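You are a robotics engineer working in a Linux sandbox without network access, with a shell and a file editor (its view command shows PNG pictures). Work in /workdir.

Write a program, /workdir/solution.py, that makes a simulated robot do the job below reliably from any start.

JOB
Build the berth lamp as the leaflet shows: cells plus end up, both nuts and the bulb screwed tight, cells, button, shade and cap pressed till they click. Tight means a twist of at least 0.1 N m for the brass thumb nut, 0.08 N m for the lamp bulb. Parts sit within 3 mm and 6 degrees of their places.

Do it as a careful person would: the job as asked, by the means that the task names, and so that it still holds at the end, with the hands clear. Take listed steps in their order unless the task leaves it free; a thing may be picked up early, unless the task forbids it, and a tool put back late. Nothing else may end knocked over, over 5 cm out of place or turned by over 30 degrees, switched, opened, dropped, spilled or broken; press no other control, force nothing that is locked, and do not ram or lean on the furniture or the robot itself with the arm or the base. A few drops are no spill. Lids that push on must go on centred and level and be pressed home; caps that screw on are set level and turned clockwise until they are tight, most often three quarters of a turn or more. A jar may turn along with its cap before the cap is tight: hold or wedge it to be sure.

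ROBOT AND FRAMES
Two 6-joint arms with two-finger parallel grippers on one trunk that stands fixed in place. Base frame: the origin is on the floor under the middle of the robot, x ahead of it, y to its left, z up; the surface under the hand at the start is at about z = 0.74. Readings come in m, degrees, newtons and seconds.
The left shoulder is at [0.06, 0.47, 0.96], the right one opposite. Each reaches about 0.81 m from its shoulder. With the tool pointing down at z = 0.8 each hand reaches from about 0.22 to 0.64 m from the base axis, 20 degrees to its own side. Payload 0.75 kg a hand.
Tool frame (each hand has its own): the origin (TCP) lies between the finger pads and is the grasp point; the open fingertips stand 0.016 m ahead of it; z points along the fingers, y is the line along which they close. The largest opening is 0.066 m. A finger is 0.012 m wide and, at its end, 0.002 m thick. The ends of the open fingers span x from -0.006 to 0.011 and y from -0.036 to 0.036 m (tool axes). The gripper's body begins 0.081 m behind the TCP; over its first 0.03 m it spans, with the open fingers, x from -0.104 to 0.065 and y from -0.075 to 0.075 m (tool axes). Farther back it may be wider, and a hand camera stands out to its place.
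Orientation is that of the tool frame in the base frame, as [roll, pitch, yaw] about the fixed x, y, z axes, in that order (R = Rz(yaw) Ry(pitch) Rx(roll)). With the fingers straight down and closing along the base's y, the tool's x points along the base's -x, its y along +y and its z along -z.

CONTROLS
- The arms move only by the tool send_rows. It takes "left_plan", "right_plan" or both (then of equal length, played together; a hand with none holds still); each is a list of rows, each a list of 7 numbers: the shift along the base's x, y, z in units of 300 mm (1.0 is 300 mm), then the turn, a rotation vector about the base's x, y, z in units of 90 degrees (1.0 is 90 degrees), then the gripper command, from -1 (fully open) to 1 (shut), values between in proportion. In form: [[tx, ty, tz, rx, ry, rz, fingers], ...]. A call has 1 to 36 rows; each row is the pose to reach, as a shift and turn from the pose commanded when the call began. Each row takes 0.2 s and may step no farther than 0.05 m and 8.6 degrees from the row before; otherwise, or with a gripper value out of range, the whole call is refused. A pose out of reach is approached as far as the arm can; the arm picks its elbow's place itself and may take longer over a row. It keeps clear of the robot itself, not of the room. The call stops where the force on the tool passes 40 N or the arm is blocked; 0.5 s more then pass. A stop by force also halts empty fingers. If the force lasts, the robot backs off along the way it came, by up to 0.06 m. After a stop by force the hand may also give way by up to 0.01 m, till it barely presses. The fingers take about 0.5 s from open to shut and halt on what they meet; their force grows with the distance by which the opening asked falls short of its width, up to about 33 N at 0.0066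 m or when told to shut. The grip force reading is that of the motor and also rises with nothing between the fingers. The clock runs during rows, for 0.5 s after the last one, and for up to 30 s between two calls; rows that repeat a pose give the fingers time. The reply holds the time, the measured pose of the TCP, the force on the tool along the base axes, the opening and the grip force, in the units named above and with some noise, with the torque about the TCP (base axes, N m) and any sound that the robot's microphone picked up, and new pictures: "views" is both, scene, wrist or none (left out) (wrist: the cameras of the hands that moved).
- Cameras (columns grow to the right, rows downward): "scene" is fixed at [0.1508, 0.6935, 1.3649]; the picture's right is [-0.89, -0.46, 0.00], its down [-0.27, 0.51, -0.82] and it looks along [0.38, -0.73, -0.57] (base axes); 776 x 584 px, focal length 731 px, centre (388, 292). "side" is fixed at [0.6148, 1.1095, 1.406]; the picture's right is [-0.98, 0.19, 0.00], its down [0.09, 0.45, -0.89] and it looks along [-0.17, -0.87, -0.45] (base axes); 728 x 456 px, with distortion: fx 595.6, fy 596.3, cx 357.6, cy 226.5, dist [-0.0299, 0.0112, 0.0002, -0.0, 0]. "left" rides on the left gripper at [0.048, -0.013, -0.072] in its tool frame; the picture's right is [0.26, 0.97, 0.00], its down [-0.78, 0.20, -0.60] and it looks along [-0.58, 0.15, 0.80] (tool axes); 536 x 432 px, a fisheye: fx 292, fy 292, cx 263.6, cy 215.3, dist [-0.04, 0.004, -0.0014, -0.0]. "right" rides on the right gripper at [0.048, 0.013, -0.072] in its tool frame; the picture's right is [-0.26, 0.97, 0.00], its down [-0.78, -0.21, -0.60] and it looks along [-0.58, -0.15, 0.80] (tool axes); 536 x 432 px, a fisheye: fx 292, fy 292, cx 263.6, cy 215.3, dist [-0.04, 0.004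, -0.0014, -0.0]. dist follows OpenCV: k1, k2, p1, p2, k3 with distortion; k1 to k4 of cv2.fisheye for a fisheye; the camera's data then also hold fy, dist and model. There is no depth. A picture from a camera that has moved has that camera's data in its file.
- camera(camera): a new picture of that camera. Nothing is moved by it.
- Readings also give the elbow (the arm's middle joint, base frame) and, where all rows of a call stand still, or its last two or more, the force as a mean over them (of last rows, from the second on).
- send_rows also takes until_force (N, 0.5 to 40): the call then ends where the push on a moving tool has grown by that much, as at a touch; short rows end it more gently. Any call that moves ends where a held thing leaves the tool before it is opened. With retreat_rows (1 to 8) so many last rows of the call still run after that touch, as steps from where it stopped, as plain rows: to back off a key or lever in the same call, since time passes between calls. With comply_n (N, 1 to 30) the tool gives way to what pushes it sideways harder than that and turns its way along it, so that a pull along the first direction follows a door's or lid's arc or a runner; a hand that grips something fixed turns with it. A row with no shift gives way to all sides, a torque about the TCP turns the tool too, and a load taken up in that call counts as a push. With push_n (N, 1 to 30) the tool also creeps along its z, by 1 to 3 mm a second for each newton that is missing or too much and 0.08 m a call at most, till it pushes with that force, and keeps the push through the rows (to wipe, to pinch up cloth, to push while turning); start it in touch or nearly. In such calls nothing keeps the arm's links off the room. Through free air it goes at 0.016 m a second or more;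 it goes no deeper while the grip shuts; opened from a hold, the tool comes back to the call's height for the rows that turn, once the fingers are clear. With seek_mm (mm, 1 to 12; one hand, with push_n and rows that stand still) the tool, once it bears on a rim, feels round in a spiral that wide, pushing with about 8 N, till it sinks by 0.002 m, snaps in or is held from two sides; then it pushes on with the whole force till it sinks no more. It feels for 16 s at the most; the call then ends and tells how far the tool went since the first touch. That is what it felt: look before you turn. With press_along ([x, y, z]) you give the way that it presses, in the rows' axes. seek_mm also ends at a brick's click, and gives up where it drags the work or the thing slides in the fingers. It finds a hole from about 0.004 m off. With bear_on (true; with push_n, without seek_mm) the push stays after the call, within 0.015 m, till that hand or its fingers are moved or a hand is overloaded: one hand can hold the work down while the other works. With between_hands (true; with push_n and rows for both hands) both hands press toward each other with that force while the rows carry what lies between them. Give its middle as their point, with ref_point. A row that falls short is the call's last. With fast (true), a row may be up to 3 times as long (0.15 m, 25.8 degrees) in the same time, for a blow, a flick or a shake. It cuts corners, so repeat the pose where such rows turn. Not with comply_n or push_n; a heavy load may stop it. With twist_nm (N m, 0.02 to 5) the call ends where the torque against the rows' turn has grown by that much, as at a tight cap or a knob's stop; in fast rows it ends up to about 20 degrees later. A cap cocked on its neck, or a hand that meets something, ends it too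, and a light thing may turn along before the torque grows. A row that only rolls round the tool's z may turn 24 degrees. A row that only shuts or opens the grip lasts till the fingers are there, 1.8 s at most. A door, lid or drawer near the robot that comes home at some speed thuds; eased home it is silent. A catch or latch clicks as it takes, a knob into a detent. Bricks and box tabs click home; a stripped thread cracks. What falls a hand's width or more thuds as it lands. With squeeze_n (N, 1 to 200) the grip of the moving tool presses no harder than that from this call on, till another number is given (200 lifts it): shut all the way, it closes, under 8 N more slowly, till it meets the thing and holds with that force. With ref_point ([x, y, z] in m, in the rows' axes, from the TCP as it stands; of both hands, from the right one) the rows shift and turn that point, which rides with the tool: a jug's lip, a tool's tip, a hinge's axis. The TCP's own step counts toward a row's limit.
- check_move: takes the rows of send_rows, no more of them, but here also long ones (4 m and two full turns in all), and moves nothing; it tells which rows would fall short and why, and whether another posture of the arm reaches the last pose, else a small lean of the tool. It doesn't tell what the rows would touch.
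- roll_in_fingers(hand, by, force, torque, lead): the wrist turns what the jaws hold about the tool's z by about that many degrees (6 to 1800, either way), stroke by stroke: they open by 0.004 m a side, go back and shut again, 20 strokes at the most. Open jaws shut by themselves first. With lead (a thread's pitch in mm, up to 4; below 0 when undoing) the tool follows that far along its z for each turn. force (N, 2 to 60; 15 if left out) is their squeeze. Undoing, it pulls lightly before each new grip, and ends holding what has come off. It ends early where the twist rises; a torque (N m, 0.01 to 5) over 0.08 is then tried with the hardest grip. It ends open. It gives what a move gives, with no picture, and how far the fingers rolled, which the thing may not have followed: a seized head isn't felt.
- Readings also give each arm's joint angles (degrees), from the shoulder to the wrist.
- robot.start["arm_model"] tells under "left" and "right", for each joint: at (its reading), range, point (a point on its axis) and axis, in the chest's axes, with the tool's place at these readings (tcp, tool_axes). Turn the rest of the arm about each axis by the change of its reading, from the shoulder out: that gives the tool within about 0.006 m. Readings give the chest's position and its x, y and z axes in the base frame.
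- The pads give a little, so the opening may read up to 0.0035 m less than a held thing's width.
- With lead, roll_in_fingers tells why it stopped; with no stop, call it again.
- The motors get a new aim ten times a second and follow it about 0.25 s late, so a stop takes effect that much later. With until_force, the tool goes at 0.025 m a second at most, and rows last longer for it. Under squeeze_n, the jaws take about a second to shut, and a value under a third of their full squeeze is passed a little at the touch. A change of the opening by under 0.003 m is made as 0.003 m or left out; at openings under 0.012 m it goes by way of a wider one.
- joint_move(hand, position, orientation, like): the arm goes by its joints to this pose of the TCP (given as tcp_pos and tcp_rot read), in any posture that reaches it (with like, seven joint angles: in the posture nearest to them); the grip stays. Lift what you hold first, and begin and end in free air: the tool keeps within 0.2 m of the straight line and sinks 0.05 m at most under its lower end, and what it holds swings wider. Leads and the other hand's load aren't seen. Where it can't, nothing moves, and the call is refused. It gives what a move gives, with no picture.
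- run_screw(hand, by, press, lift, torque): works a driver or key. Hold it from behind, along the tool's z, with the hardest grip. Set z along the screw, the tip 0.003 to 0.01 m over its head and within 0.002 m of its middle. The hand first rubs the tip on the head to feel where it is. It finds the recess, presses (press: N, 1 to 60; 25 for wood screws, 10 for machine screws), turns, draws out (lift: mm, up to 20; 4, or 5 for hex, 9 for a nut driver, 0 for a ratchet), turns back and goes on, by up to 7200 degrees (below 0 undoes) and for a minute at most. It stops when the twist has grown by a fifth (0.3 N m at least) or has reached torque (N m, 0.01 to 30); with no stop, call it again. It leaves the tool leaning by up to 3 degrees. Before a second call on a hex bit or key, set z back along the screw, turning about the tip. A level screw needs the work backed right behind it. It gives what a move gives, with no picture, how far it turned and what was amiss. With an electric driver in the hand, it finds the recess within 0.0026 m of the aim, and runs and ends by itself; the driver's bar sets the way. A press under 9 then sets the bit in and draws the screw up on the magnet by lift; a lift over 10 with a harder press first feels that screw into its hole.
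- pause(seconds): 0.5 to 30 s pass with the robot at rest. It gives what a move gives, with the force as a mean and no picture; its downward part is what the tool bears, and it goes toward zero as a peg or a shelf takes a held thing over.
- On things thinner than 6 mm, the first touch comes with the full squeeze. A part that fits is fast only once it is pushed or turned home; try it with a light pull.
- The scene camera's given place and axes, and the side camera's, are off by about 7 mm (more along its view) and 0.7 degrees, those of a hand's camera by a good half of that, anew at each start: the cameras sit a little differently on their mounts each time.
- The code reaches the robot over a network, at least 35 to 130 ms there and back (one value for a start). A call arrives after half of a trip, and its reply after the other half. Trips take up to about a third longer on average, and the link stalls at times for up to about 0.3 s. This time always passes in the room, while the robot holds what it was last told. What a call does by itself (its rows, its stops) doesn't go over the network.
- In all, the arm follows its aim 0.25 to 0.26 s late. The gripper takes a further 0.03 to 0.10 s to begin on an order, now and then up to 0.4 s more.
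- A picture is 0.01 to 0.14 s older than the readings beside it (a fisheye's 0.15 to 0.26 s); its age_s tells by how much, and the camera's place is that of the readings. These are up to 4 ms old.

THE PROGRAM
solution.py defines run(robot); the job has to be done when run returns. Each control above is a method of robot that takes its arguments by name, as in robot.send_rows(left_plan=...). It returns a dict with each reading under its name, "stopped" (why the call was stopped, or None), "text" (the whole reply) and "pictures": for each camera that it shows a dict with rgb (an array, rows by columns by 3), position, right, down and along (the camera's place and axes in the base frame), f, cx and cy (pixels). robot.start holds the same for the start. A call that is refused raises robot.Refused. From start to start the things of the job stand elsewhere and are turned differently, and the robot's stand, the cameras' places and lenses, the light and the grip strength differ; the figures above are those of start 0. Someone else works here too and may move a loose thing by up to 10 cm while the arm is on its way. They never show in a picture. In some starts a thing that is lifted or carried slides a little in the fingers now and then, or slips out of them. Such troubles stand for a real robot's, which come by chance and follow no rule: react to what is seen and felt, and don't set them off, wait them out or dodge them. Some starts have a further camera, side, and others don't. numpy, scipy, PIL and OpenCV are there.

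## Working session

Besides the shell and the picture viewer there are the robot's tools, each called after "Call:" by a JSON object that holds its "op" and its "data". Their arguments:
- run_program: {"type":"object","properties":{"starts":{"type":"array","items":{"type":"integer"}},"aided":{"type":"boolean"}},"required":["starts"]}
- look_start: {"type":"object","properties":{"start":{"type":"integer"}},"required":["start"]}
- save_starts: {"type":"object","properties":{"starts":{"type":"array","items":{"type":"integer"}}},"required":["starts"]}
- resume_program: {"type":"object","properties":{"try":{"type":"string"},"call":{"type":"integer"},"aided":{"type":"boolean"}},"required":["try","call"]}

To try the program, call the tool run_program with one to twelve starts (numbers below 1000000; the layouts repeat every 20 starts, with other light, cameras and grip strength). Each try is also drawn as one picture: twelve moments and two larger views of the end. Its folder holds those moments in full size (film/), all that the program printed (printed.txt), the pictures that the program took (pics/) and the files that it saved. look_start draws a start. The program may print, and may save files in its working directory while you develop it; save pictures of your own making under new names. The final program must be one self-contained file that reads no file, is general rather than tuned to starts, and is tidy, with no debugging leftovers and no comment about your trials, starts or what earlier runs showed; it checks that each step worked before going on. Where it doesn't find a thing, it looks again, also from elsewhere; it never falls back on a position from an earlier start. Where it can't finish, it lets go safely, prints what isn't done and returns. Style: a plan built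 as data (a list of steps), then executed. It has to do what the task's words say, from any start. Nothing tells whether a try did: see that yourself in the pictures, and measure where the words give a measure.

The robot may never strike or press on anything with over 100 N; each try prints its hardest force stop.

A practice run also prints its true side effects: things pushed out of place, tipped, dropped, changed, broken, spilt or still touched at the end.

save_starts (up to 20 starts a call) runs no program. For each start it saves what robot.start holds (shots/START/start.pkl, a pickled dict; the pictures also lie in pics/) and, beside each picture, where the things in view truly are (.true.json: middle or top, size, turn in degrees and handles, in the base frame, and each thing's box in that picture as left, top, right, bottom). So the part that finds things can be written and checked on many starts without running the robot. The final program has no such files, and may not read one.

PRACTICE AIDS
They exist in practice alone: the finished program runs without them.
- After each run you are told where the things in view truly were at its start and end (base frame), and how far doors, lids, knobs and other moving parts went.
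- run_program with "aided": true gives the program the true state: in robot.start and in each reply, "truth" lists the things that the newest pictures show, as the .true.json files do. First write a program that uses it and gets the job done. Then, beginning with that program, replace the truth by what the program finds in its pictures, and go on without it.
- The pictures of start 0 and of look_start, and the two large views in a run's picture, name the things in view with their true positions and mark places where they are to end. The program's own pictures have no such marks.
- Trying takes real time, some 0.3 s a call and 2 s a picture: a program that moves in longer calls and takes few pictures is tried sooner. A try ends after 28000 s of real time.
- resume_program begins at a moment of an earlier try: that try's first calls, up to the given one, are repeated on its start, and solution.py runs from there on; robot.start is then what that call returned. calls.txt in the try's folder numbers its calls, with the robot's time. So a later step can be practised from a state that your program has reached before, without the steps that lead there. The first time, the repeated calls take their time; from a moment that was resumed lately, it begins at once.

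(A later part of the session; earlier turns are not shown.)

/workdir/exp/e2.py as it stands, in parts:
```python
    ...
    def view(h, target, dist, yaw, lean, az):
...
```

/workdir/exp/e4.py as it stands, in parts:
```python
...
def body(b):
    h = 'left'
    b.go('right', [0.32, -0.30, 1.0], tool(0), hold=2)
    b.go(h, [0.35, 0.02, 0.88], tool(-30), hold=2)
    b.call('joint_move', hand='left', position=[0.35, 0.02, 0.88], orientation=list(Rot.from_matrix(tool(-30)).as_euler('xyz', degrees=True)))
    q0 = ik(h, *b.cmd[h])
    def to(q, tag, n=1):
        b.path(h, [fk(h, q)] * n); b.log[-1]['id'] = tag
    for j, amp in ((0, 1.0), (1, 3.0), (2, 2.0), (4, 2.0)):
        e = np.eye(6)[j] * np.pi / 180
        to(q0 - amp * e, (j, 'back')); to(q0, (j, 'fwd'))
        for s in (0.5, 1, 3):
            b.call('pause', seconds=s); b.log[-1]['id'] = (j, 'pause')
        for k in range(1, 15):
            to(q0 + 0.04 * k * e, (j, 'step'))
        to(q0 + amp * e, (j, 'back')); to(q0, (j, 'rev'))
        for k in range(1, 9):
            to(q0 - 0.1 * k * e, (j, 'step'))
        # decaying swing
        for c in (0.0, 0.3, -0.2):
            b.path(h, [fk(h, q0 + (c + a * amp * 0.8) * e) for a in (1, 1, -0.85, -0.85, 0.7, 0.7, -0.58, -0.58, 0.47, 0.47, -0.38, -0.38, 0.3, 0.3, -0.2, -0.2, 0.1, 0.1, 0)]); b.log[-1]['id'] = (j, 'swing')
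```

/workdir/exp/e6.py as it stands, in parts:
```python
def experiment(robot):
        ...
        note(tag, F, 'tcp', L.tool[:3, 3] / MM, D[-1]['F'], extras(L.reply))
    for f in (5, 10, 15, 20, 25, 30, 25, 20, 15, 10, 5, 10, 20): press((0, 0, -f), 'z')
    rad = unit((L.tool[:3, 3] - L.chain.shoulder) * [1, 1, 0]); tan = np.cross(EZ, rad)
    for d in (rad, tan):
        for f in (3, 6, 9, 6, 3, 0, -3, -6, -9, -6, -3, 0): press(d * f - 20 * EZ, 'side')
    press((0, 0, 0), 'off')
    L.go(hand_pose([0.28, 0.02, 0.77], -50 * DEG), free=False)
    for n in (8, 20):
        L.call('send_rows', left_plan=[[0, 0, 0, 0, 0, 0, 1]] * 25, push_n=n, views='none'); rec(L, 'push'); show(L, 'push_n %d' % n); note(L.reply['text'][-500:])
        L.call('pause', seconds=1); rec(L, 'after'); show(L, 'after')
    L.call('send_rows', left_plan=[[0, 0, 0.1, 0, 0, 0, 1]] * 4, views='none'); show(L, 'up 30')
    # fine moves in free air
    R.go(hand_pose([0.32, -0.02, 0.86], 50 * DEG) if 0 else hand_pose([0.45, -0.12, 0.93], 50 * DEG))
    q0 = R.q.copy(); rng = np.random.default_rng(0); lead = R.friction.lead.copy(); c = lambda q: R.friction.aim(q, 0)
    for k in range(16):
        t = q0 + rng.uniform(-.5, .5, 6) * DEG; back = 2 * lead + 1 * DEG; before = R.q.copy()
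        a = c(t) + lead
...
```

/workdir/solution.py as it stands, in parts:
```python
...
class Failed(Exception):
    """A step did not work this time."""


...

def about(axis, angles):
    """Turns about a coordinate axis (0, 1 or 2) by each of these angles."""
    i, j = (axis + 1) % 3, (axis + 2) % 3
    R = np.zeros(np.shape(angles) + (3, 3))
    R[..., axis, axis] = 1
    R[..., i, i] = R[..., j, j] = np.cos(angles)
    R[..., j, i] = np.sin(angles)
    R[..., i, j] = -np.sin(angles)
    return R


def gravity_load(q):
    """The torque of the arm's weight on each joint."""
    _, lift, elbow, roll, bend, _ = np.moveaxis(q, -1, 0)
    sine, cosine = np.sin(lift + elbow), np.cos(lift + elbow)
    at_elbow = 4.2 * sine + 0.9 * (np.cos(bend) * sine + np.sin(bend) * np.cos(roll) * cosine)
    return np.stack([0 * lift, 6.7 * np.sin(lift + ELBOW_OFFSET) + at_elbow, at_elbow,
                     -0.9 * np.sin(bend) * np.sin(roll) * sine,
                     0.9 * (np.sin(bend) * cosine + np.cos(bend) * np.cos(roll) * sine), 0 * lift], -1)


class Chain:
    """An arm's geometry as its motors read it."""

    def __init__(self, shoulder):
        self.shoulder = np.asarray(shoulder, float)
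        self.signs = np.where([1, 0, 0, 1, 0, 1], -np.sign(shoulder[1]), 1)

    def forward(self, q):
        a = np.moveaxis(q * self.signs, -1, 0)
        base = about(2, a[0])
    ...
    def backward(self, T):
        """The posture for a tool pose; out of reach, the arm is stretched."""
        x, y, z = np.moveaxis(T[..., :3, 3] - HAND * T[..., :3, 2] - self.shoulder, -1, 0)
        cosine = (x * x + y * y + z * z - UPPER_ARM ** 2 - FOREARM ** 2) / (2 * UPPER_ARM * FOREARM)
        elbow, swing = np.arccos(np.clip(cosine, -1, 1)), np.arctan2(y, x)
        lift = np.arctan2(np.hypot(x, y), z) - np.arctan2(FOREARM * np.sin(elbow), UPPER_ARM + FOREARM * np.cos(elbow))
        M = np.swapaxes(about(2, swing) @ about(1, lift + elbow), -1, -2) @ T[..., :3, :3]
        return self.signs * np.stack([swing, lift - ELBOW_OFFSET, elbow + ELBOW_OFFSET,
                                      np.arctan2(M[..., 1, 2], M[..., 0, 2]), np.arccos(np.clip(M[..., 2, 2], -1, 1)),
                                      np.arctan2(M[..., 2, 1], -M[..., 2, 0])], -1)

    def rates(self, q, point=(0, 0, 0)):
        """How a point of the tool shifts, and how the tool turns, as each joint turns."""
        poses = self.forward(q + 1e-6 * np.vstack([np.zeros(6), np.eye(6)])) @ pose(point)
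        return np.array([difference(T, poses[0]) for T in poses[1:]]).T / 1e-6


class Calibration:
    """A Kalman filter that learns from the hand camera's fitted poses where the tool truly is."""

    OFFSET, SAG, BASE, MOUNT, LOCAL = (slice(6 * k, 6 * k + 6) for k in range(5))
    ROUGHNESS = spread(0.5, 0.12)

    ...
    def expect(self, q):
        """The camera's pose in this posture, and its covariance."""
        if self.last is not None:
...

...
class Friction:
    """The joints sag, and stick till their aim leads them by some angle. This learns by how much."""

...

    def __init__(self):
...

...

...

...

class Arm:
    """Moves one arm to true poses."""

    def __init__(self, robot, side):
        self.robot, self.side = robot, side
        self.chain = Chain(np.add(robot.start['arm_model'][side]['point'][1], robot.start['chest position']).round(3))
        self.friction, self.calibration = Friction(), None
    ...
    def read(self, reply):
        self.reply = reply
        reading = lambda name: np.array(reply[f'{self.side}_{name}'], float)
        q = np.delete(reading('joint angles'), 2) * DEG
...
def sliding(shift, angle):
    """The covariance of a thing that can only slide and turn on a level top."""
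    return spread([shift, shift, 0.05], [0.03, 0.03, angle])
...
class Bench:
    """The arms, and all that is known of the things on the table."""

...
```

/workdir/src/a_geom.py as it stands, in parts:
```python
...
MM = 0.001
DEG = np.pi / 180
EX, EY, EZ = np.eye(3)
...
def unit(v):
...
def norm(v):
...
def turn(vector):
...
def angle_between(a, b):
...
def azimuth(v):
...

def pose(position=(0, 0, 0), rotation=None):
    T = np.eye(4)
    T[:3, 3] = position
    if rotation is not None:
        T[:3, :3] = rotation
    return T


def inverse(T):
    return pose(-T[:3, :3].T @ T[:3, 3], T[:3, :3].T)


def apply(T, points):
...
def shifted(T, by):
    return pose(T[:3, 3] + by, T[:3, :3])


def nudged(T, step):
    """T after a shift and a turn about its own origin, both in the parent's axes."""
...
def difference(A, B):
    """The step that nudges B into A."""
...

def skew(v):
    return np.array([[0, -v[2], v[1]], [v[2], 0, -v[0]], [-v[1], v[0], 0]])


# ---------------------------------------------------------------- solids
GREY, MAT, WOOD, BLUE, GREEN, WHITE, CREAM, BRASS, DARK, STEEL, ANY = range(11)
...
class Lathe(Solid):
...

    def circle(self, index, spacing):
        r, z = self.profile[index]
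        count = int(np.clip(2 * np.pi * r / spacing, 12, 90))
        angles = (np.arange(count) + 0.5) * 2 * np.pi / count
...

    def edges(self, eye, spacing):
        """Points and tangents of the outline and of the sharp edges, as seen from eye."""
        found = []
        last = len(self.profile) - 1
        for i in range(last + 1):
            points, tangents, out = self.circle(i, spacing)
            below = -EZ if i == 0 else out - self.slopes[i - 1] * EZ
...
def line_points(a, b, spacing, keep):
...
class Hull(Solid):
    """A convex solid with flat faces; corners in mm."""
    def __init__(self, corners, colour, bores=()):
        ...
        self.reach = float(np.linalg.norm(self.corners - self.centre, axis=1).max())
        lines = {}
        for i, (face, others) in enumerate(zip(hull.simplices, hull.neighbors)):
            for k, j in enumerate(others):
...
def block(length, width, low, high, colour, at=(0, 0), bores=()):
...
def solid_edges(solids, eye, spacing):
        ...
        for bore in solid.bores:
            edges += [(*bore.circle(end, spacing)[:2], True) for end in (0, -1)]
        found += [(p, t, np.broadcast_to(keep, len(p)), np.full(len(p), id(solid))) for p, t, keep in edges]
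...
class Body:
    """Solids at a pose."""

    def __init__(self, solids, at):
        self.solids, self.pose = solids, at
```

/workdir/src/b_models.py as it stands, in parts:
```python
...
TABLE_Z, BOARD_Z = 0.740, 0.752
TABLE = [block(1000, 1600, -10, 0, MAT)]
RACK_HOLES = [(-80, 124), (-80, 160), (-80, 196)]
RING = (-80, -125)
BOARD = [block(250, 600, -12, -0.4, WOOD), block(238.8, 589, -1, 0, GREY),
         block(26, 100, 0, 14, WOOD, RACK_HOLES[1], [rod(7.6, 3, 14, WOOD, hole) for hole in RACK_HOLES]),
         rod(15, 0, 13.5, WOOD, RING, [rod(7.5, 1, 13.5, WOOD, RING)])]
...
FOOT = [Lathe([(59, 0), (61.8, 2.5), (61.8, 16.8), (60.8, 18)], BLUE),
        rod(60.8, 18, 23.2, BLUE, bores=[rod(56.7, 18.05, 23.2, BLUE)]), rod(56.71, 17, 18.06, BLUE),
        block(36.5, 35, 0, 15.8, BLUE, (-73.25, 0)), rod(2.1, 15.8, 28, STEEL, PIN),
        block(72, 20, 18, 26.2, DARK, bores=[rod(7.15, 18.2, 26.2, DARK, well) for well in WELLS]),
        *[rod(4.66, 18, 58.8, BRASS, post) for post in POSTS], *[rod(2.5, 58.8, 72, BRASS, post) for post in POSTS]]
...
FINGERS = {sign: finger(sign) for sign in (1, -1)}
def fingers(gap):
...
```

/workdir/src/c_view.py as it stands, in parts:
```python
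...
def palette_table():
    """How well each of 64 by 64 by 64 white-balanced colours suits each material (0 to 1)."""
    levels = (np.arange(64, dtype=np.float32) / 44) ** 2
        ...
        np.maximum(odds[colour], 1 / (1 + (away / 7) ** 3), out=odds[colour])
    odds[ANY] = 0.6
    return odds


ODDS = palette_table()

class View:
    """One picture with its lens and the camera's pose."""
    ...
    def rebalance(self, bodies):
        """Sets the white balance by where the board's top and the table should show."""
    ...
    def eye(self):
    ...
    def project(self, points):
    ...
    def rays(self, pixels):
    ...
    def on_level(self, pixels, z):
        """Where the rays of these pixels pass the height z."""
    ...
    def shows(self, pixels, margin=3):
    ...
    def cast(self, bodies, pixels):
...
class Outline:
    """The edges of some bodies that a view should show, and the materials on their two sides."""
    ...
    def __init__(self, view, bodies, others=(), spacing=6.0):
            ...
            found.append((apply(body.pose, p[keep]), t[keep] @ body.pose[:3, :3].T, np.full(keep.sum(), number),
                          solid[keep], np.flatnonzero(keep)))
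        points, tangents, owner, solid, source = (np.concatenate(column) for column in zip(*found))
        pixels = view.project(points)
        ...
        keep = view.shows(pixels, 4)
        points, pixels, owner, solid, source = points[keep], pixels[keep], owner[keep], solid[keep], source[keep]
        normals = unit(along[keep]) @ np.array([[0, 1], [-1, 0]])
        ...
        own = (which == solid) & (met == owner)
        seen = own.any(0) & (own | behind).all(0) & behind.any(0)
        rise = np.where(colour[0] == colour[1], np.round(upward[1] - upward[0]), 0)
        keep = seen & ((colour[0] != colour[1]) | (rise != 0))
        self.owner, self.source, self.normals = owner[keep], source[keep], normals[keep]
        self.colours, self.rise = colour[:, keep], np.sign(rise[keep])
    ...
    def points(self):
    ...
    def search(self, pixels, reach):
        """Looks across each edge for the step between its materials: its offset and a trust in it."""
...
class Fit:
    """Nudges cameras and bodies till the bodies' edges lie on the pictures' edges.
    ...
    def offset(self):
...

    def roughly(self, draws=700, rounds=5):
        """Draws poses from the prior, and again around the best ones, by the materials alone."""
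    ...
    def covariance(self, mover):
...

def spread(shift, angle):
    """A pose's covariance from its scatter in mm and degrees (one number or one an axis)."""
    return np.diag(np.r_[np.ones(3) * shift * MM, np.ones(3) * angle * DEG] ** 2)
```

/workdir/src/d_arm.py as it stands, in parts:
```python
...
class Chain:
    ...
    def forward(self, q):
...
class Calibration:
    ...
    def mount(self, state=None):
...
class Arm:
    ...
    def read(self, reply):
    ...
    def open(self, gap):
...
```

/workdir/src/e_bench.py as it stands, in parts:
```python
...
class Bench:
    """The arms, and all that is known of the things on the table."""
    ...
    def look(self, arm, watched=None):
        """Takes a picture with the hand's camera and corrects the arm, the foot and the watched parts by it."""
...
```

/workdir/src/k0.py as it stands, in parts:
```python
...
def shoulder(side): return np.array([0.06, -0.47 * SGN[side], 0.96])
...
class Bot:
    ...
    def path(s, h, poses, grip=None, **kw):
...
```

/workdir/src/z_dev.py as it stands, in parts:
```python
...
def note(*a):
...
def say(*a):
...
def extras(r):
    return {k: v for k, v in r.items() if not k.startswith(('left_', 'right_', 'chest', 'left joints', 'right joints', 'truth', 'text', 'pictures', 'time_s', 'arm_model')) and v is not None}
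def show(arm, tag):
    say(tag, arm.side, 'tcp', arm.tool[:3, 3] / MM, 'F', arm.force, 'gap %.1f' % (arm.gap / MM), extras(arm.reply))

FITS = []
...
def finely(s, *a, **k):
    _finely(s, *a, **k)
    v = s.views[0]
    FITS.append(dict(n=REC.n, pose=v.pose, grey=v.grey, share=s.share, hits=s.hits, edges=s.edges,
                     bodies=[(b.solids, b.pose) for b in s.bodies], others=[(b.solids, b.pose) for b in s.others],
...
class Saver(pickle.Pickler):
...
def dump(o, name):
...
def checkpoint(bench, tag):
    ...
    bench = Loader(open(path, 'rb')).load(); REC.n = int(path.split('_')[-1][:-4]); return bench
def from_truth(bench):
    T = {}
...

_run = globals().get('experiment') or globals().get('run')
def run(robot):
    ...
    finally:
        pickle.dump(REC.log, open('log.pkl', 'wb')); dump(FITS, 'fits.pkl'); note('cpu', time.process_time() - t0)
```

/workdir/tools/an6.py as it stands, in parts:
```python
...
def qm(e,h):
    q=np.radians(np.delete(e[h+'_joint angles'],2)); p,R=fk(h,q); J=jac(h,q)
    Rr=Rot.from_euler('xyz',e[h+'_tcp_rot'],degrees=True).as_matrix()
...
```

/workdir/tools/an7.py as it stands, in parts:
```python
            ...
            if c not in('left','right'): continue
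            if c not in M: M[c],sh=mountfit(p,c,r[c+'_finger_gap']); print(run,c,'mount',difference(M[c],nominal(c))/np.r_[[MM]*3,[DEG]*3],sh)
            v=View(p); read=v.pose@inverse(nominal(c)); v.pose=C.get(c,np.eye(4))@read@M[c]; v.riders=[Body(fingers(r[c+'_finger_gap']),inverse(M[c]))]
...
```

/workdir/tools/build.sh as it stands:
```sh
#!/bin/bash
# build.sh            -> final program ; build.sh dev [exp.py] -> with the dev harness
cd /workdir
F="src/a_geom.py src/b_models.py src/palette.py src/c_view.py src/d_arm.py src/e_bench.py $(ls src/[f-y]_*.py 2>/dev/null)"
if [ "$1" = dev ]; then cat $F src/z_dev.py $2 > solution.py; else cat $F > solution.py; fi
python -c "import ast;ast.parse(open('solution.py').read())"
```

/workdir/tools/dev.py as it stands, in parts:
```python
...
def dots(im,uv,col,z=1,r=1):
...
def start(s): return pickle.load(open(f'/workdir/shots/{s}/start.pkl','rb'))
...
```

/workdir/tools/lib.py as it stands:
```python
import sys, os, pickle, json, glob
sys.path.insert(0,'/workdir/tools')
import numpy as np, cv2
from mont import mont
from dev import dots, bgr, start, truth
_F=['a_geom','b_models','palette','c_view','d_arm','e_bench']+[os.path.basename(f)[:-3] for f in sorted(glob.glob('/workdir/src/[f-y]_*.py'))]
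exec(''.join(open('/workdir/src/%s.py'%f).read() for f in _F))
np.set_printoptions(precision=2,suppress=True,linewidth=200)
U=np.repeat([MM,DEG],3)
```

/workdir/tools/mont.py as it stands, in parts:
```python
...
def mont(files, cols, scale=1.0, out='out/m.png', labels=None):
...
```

```bash
cd /workdir; cat >> tools/lib.py <<'E'
class _L(pickle.Unpickler):
    def persistent_load(s, name): return None if name == 'REC' else globals()[name]
def load(path): return _L(open(path,'rb')).load()
def picture(f):
    p=json.load(open(f[:-4]+'.json')); p['rgb']=cv2.imread(f)[:,:,::-1]; return p
def pics_of(run):
    """call number -> picture file, for camera calls"""
    L=pickle.load(open(run+'/log.pkl','rb'))
    files=sorted(f for f in glob.glob(run+'/pics/*.png') if not os.path.basename(f).startswith('000'))
    cams=[e for e in L if e['call']=='camera']
    return {e['n']:f for e,f in zip(cams,files)}
def overlay(view,bodies,others=(),z=1.5,gain=1.25):
    im=cv2.resize(np.clip(view.rgb[:,:,::-1]*gain,0,255).astype(np.uint8),None,fx=z,fy=z,interpolation=cv2.INTER_CUBIC)
    o=Outline(view,bodies,others,5.0)
    if len(o.owner):
        px=view.project(o.points()); off,tr=o.search(px,2); good=(tr>.25)&(abs(off)<1)
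        dots(im,px[good],(0,255,0),z,0.9); dots(im,px[~good],(0,0,255),z,0.9)
    return im
E
cat > tools/fits.py <<'E'
# fits.py run cols zoom n1 n2 ... [box=x,y,w,h] : overlays of the last fit made after these calls
exec(open('/workdir/tools/lib.py').read())
run=sys.argv[1]; F=load(run+'/fits.pkl'); P=pics_of(run); ims=[];lab=[]
z=float(sys.argv[3]); box=[a for a in sys.argv[4:] if a.startswith('box=')]
for n in [a for a in sys.argv[4:] if not a.startswith('box=')]:
    raw=n.endswith('r'); n=int(n.rstrip('r'))
    fs=[f for f in F if f['n']==n]; v=View(picture(P[n]),fs[-1]['grey'] if fs else None)
    if raw or not fs: im=cv2.resize(np.clip(v.rgb[:,:,::-1]*1.25,0,255).astype(np.uint8),None,fx=z,fy=z,interpolation=cv2.INTER_CUBIC); f={'share':0}
    else:
        f=fs[-1]; v.pose=f['pose']; v.riders=[Body(*b) for b in f['riders']]
        im=overlay(v,[Body(*b) for b in f['bodies']],[Body(*b) for b in f['others']],z)
    if box: x,y,w,h=[int(int(a)*z) for a in box[0][4:].split(',')]; im=im[y:y+h,x:x+w]
    ims.append(im); lab.append('%d share %.2f'%(n,f['share']))
mont(ims,int(sys.argv[2]),1.0,'out/m.png',lab)
E
ls runs/008_start2/pics; python tools/fits.py runs/008_start2 2 1.5 3 5
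```

```text
000_left.json
000_left.png
000_right.json
000_right.png
000_scene.json
000_scene.png
000_side.json
000_side.png
004_left.json
004_left.png
006_left.json
006_left.png
```

View /workdir/out/m.png

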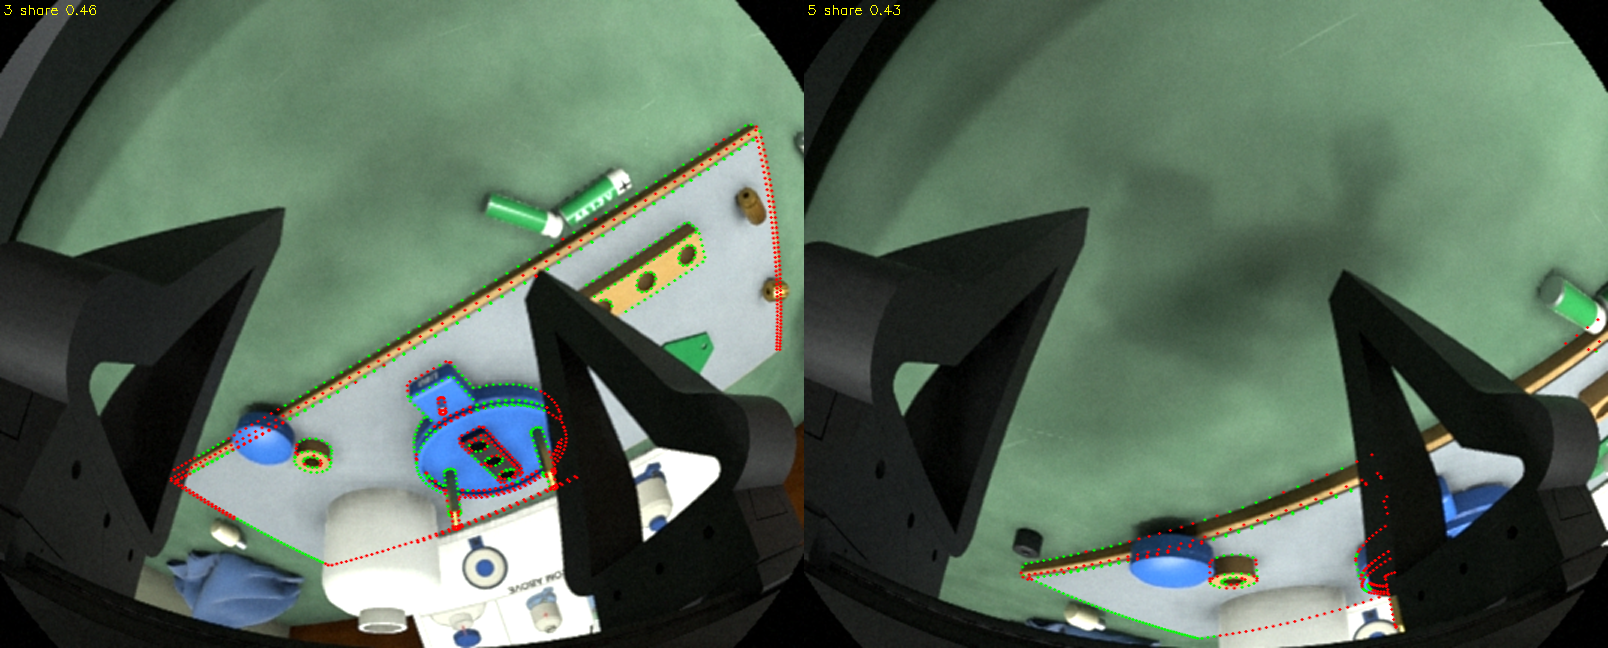

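```bash
cd /workdir; cat >> tools/lib.py <<'E'
class Replay:
    def __init__(s,run):
        s.L={e['n']:e for e in pickle.load(open(run+'/log.pkl','rb'))}; s.P=pics_of(run); s.n=0
        s.start=start(int(run.split('start')[-1])%20) if os.path.exists('/workdir/shots/%s/start.pkl'%run.split('start')[-1]) else None
    def camera(s,camera): return {'pictures':{camera:picture(s.P[s.n])}}
E
cat > tools/an13.py <<'E'
exec(open('/workdir/tools/lib.py').read())
r=Replay('runs/008_start2'); b=Bench(r); o=np.array([0.553,0.03,0.752]); b.board, b.foot = Body(BOARD, pose(o)), Body(FOOT, pose(o - 0.005 * EX))
A=b.arms['left']; print('mount',difference(A.calibration.mount(),A.read_mount)/U)
for n in (3,5):
    A.read(r.L[n-1]); r.n=n; f=b.look(A); print(n,f.offset().reshape(-1,6)/U,np.sqrt(np.diag(f.prior))[:6]/U,np.sqrt(np.diag(f.covariance(f.movers[0])))/U); print(A.calibration.state.reshape(5,6)/[[DEG]*6,[DEG]*6,U,U,U]); print('true-read',difference(A.tool,A.chain.forward(A.q))/U)
E
python tools/an13.py
```

```text
mount [-3.03 -3.87 10.31 -0.17  0.11  0.34]
3 [[-2.75  5.07 18.81  1.4   0.07 -0.76]
 [-0.07 -0.24  0.    0.   -0.    0.03]] [12.05 12.09 11.62  2.66  2.5   2.86] [1.11 1.21 1.31 0.14 0.3  0.12]
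[[ 0.08 -0.44 -0.17 -0.79  1.99 -0.35]
 [ 0.   -0.02 -0.02 -0.   -0.    0.  ]
 [-2.    0.96 11.81  0.05  0.02 -0.02]
 [-0.01  0.   -0.04 -0.    0.02  0.01]
 [-0.01  0.    0.04  0.    0.   -0.  ]]
true-read [-3.11  6.08 18.21  1.39  0.06 -0.73]
5 [[-0.3   2.18 -1.2  -0.09 -0.01  0.02]
 [-0.02 -0.19  0.   -0.    0.   -0.  ]] [2.01 1.86 1.84 0.19 0.32 0.16] [1.03 1.04 0.98 0.11 0.19 0.14]
[[ 0.09 -0.16 -0.02 -0.55  1.26 -0.35]
 [ 0.   -0.01 -0.01 -0.   -0.01  0.  ]
 [-1.55  3.23 15.45  0.19 -0.07 -0.15]
 [ 0.01 -0.01  0.   -0.02 -0.01  0.  ]
 [ 0.02  0.08  0.02 -0.01 -0.01  0.02]]
true-read [-2.36  6.97 17.59  1.25 -0.07 -0.87]
```

```bash
cd /workdir; cat > tools/an14.py <<'E'
exec(open('/workdir/tools/lib.py').read())
ims=[];lab=[]
for s in range(20):
    class R: pass
    r=R(); r.start=start(s); b=Bench(r); out=[]
    for h,A in b.arms.items():
        d=difference(A.calibration.mount(),A.read_mount)/U; out.append(d)
        if abs(d[:3]).max()>7 or (s==0 and h=='left'):
            v=View(r.start['pictures'][h]); v.pose=A.calibration.mount(); ims.append(overlay(v,[Body(fingers(A.gap),pose())],z=1.4,gain=1.8)[150:]); lab.append('%d %s %s'%(s,h,d))
    print(s,*out)
mont(ims[:6],2,1.0,'out/m.png',lab)
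E
python tools/an14.py
```

```text
0 [ 1.28  0.34  0.54 -0.29  0.11  0.16] [ 4.04  4.5  -2.88 -0.15 -0.15 -0.17]
1 [-1.36  1.66  5.48  0.23 -0.1   0.05] [ 1.16 -2.26  1.73  0.12 -0.1  -0.09]
2 [-3.03 -3.87 10.31 -0.17  0.11  0.34] [-2.82 -1.99 -1.04 -0.03 -0.22  0.02]
3 [-4.12 -3.39  9.7   0.07  0.04 -0.05] [-1.83 -1.96 -3.3   0.11 -0.23 -0.05]
4 [-1.88  0.11 -0.53  0.02 -0.05 -0.12] [ 0.62 -2.04 -2.24  0.03 -0.21 -0.  ]
5 [-4.31 -1.63  2.59 -0.34 -0.21  0.17] [-2.64 -2.52 -1.16 -0.31 -0.25  0.27]
6 [-4.44 -0.41  2.29  0.1  -0.03 -0.14] [ 1.83 -2.56 -1.91  0.02 -0.34 -0.11]
7 [ 0.1  -0.09 -2.14 -0.21  0.06  0.2 ] [ 0.36  1.16 -5.91 -0.06 -0.14 -0.06]
8 [-0.97 -3.71 -0.92 -0.07 -0.1  -0.15] [ 1.68 -0.98  2.84  0.07 -0.08 -0.03]
9 [-4.11 -0.85  0.81  0.08 -0.24 -0.11] [-2.79 -0.18 -1.78 -0.1  -0.07 -0.24]
10 [-1.66  5.19  3.24  0.02  0.    0.26] [-1.19 -2.17  1.14 -0.11  0.03  0.13]
11 [ 3.51 -0.51  1.23 -0.04 -0.12 -0.13] [-3.75  2.04 -1.03 -0.38 -0.24  0.15]
12 [-3.71 -0.09 -0.81  0.08  0.01 -0.  ] [-1.78 -1.22 -4.05  0.03 -0.3   0.14]
13 [-1.14  3.62 -0.17 -0.21  0.07 -0.04] [-0.27  0.76  5.15 -0.01 -0.21 -0.06]
14 [ 1.75 -1.31 -3.78  0.41 -0.14 -0.14] [-1.6   2.41 -4.45 -0.38 -0.26  0.01]
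15 [-4.27  6.07 13.48 -0.21 -0.09 -0.06] [-5.97 -0.48  6.66 -0.13  0.05  0.08]
16 [3.48 3.87 0.89 0.07 0.03 0.07] [-0.97 -4.24  2.59  0.1  -0.17 -0.19]
17 [ 3.88  0.89  1.74  0.12  0.06 -0.2 ] [-0.49  2.25 -5.18 -0.26 -0.33  0.09]
18 [-0.69 -0.38  0.52 -0.1  -0.07  0.13] [-1.37  0.22  8.46  0.    0.12  0.04]
19 [-2.59 -1.68 10.68  0.06 -0.03 -0.25] [ 2.62  3.97 -1.81 -0.09  0.22 -0.21]
```

View /workdir/out/m.png

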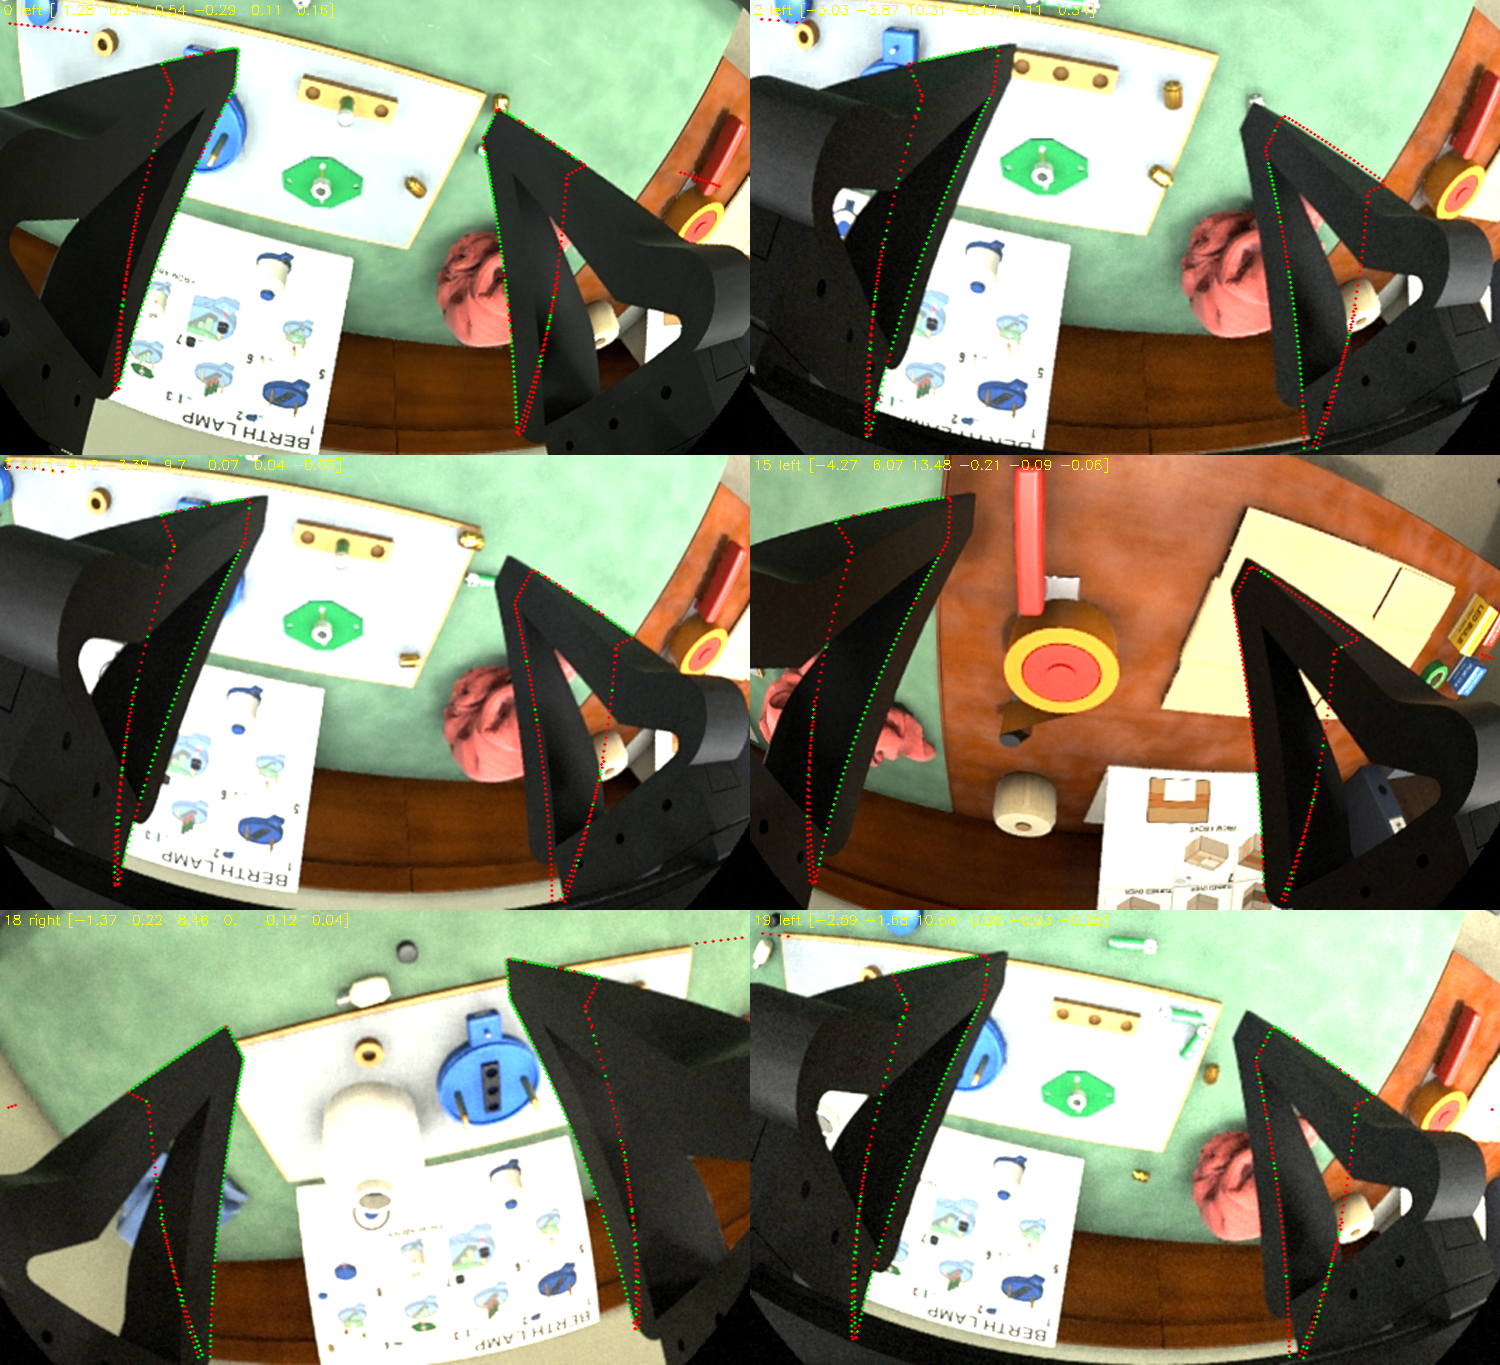

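```bash
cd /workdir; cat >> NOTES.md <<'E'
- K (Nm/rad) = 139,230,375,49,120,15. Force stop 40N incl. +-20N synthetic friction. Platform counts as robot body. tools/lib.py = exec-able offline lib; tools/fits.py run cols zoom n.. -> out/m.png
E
python - <<'E'
import re
p='/workdir/src/a_geom.py'; s=open(p).read()
s=s.replace('''def pose(position=(0, 0, 0), rotation=None):
    T = np.eye(4)
    T[:3, 3] = position
    if rotation is not None:
        T[:3, :3] = rotation
    return T


def inverse(T):
    return pose(-T[:3, :3].T @ T[:3, 3], T[:3, :3].T)
''','''def about(axis, angles):
    """Turns about a coordinate axis (0, 1 or 2) by each of these angles."""
    i, j = (axis + 1) % 3, (axis + 2) % 3
    R = np.zeros(np.shape(angles) + (3, 3))
    R[..., axis, axis] = 1
    R[..., i, i] = R[..., j, j] = np.cos(angles)
    R[..., j, i] = np.sin(angles)
    R[..., i, j] = -np.sin(angles)
    return R


def pose(position=(0, 0, 0), rotation=np.eye(3)):
    T = np.zeros(np.broadcast_shapes(np.shape(position)[:-1], rotation.shape[:-2]) + (4, 4))
    T[..., :3, :3], T[..., :3, 3], T[..., 3, 3] = rotation, position, 1
    return T


def inverse(T):
    return np.linalg.inv(T)
''')
s=s.replace('''    return pose(T[:3, 3] + by, T[:3, :3])
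''','''    return pose(T[..., :3, 3] + by, T[..., :3, :3])
''')
s=s.replace('''def skew(v):
    return np.array([[0, -v[2], v[1]], [v[2], 0, -v[0]], [-v[1], v[0], 0]])

''','''def spread(shift, angle, axes=np.eye(3)):
    """A pose's covariance from its scatter in mm and degrees (one number, or one for each of the axes)."""
    root = block_diag(axes * shift * MM, axes * angle * DEG)
    return root @ root.T

''')
s=s.replace('''    def circle(self, index, spacing):
        r, z = self.profile[index]
        count''','''    def distance(self, points):
        """How far points lie outside the solid, at the least."""
        r, z = np.hypot(*(points - self.at)[:, :2].T), points[:, 2] - self.at[2]
        sides = [(r - r0 - k * (z - z0)) / np.hypot(1, k) for (r0, z0), k in zip(self.profile, self.slopes)]
        return np.max([self.profile[0, 1] - z, z - self.profile[-1, 1], *sides], 0)

    def skin(self, spacing):
        radii, heights = self.profile.T
        levels = np.linspace(heights[0], heights[-1], int(np.ptp(heights) / spacing) + 2)
        return np.vstack([self.circle(np.interp(z, heights, radii), z, spacing)[0] for z in levels])

    def circle(self, r, z, spacing):
        count''')
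s=s.replace("points, tangents, out = self.circle(i, spacing)","points, tangents, out = self.circle(*self.profile[i], spacing)")
s=s.replace("edges += [(*bore.circle(end, spacing)[:2], True) for end in (0, -1)]","edges += [(*bore.circle(*end, spacing)[:2], True) for end in bore.profile[[0, -1]]]")
s=s.replace('''        lines = {}
        for i, (face''','''        self.triangles, lines = self.corners[hull.simplices], {}
        for i, (face''')
s=s.replace('''    def edges(self, eye, spacing):
        corners = self.corners + self.at
''','''    def distance(self, points):
        return ((points - self.at) @ self.planes[:, :3].T + self.planes[:, 3]).max(1)

    def skin(self, spacing):
        random, found = np.random.default_rng(0), [self.corners]
        found += [line_points(*self.corners[list(ends)], spacing, True)[0] for ends, _ in self.lines]
        for a, b, c in self.triangles:
            found.append(random.dirichlet([2, 2, 2], int(norm(np.cross(b - a, c - a)) / 2 / spacing ** 2)) @ [a, b, c])
        return np.vstack(found) + self.at

    def edges(self, eye, spacing):
        corners = self.corners + self.at
''')
s=s.replace('''    def __init__(self, solids, at):
        self.solids, self.pose = solids, at
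''','''    def __init__(self, solids, at):
        self.solids, self.pose = solids, at

    @property
    def place(self):
        return self.pose[:3, 3]

    def distance(self, points, limit):
        """How far points lie from the body, as far as that is under limit."""
        local, least = apply(inverse(self.pose), points), np.full(len(points), limit)
        for solid in self.solids:
            near = np.flatnonzero(((local - solid.centre) ** 2).sum(1) < (solid.reach + limit) ** 2)
            if len(near):
                distance = solid.distance(local[near])
                for bore in solid.bores:
                    distance = np.maximum(distance, bore.profile[0, 0] - np.hypot(*(local[near] - bore.at)[:, :2].T))
                least[near] = np.minimum(least[near], distance)
        return least


def skin(solids, spacing):
    return np.vstack([solid.skin(spacing) for solid in solids])
''')
open(p,'w').write(s)

p='/workdir/src/c_view.py'; s=open(p).read()
s=s[:s.index('\n\ndef spread(')]
s=s.replace('''    """How well each of 64 by 64 by 64 white-balanced colours suits each material (0 to 1)."""''','''    """How well each of 64 by 64 by 64 white-balanced colours suits each material, and then its absence (0 to 1)."""''')
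s=s.replace('''    odds[ANY] = 0.6
    return odds


ODDS = palette_table()''','''    odds[ANY] = 1
    return np.vstack([odds, 1 - odds])


ODDS, ALL_BUT = palette_table(), ANY + 1''')
s=s.replace('''solid[keep], np.flatnonzero(keep)))
        points, tangents, owner, solid, source = (''','''solid[keep]))
        points, tangents, owner, solid = (''')
s=s.replace("points, pixels, owner, solid, source = points[keep], pixels[keep], owner[keep], solid[keep], source[keep]","points, pixels, owner, solid = points[keep], pixels[keep], owner[keep], solid[keep]")
s=s.replace('''        seen = own.any(0) & (own | behind).all(0) & behind.any(0)
''','''        seen = own.any(0) & (own | behind).all(0) & behind.any(0) & ~((colour == ANY) & (met >= 0)).any(0)
        colour = np.where(met < 0, ALL_BUT + colour[::-1], colour)
''')
s=s.replace("self.owner, self.source, self.normals = owner[keep], source[keep], normals[keep]","self.owner, self.normals = owner[keep], normals[keep]")
open(p,'w').write(s)
E
cat > src/d_arm.py <<'E'


# ---------------------------------------------------------------- arms

class Failed(Exception):
    """A step did not work this time."""


UPPER_ARM, ELBOW_OFFSET = np.hypot(0.05955, 0.3), np.arctan2(0.05955, 0.3)
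FOREARM, HAND_LENGTH = 0.3, 0.19974
STIFFNESS = np.array([139, 230, 375, 49, 120, 15])
LIFT = np.eye(6)[1]
FULL_GAP = 0.066


def gravity_load(q):
    """The torque of the arm's weight on each joint."""
    _, lift, elbow, roll, bend, _ = np.moveaxis(q, -1, 0)
    sine, cosine = np.sin(lift + elbow), np.cos(lift + elbow)
    at_elbow = 4.2 * sine + 0.9 * (np.cos(bend) * sine + np.sin(bend) * np.cos(roll) * cosine)
    return np.stack([0 * lift, 6.7 * np.sin(lift + ELBOW_OFFSET) + at_elbow, at_elbow,
                     -0.9 * np.sin(bend) * np.sin(roll) * sine,
                     0.9 * (np.sin(bend) * cosine + np.cos(bend) * np.cos(roll) * sine), 0 * lift], -1)


class Chain:
    """An arm's geometry as its motors read it."""

    def __init__(self, shoulder):
        self.shoulder = np.asarray(shoulder, float)
        self.signs = np.where([1, 0, 0, 1, 0, 1], -np.sign(shoulder[1]), 1)

    def forward(self, q):
        a = np.moveaxis(q * self.signs, -1, 0)
        base = about(2, a[0])
        upper, fore = base @ about(1, a[1] + ELBOW_OFFSET), base @ about(1, a[1] + a[2])
        hand = fore @ about(2, a[3]) @ about(1, a[4]) @ about(2, a[5])
        return pose(self.shoulder + (UPPER_ARM * upper + FOREARM * fore + HAND_LENGTH * hand)[..., 2], hand)

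    def backward(self, T):
        """The posture for a tool pose; out of reach, the arm is stretched."""
        x, y, z = np.moveaxis(T[..., :3, 3] - HAND_LENGTH * T[..., :3, 2] - self.shoulder, -1, 0)
        cosine = (x * x + y * y + z * z - UPPER_ARM ** 2 - FOREARM ** 2) / (2 * UPPER_ARM * FOREARM)
        elbow, swing = np.arccos(np.clip(cosine, -1, 1)), np.arctan2(y, x)
        lift = np.arctan2(np.hypot(x, y), z) - np.arctan2(FOREARM * np.sin(elbow), UPPER_ARM + FOREARM * np.cos(elbow))
        M = np.swapaxes(about(2, swing) @ about(1, lift + elbow), -1, -2) @ T[..., :3, :3]
        return self.signs * np.stack([swing, lift - ELBOW_OFFSET, elbow + ELBOW_OFFSET,
                                      np.arctan2(M[..., 1, 2], M[..., 0, 2]), np.arccos(np.clip(M[..., 2, 2], -1, 1)),
                                      np.arctan2(M[..., 2, 1], -M[..., 2, 0])], -1)

    def rates(self, q, point=(0, 0, 0)):
        """How a point of the tool shifts, and how the tool turns, as each joint turns."""
        poses = self.forward(q + 1e-6 * np.eye(7, 6, -1)) @ pose(point)
        return np.array([difference(T, poses[0]) for T in poses[1:]]).T / 1e-6


def strain(q):
    """A cost of postures that grows toward the joints' limits and the arm's dead points."""
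    low, high = np.array([[-100, -60, 30, -115, 16, -168], [130, 67.5, 150, 115, 120, 168]]) * DEG
    margin = np.minimum(q - low, high - q) / (np.array([20, 12, 25, 70, 30, 60]) * DEG)
    return np.where(margin.min(-1) < 0, np.inf, (np.maximum(1 - margin, 0) ** 2).sum(-1))


class Calibration:
    """A Kalman filter that learns from the hand camera's fitted poses where the tool truly is."""

    OFFSET, SAG, BASE, MOUNT, LOCAL = (slice(6 * k, 6 * k + 6) for k in range(5))
    ROUGHNESS = spread(0.5, 0.12)

    def __init__(self, chain, mount, mount_covariance):
        self.chain, self.first_mount = chain, mount
        self.state = np.zeros(30)
        self.covariance = block_diag(np.diag((np.array([0.7, 0.7, 0.7, 2.5, 2.5, 2.5]) * DEG) ** 2),
                                     np.diag((np.array([0, 0.06, 0.12, 0.6, 0.6, 0]) * DEG) ** 2),
                                     spread(9, [0.3, 0.3, 0.7]), mount_covariance, self.ROUGHNESS)
        self.last = None

    def base(self, state):
        middle = pose([0.45, 0, TABLE_Z])
        return nudged(middle, state[self.BASE]) @ inverse(middle)

    def tool(self, q, state=None):
        state = self.state if state is None else state
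        true = q + state[self.OFFSET] + state[self.SAG] * gravity_load(q)
        return nudged(self.base(state) @ self.chain.forward(true), state[self.LOCAL])

    def mount(self, state=None):
        return nudged(self.first_mount, (self.state if state is None else state)[self.MOUNT])

    def posture(self, T):
        true = self.chain.backward(inverse(self.base(self.state)) @ nudged(T, -self.state[self.LOCAL]))
        q = true - self.state[self.OFFSET]
        return q - self.state[self.SAG] * gravity_load(q)

    def forget(self, kept):
        fade = np.ones(len(self.state))
        fade[self.LOCAL] = kept
        self.state, self.covariance = self.state * fade, self.covariance * np.outer(fade, fade)
        self.covariance[self.LOCAL, self.LOCAL] += (1 - kept ** 2) * self.ROUGHNESS

    def expect(self, q):
        """The camera's pose in this posture, and its covariance."""
        if self.last is not None:
            self.forget(0.97 * np.exp(-norm(q - self.last)))
        poses = [self.tool(q, s) @ self.mount(s) for s in self.state + 1e-6 * np.eye(31, 30, -1)]
        self.last, self.expected = q, poses[0]
        self.rates = np.array([difference(T, poses[0]) for T in poses[1:]]).T / 1e-6
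        return poses[0], self.rates @ self.covariance @ self.rates.T

    def learn(self, camera, covariance):
        prior = self.rates @ self.covariance @ self.rates.T
        gain = self.covariance @ self.rates.T @ np.linalg.inv(prior)
        self.state = self.state + gain @ difference(camera, self.expected)
        self.covariance = self.covariance - gain @ (prior - covariance) @ gain.T


class Friction:
    """The joints sag, and stick till their aim leads them by some angle. This learns by how much."""

    SAG = np.array([0, 0.18, 0.06, 0.1, 0.1, 0]) * DEG
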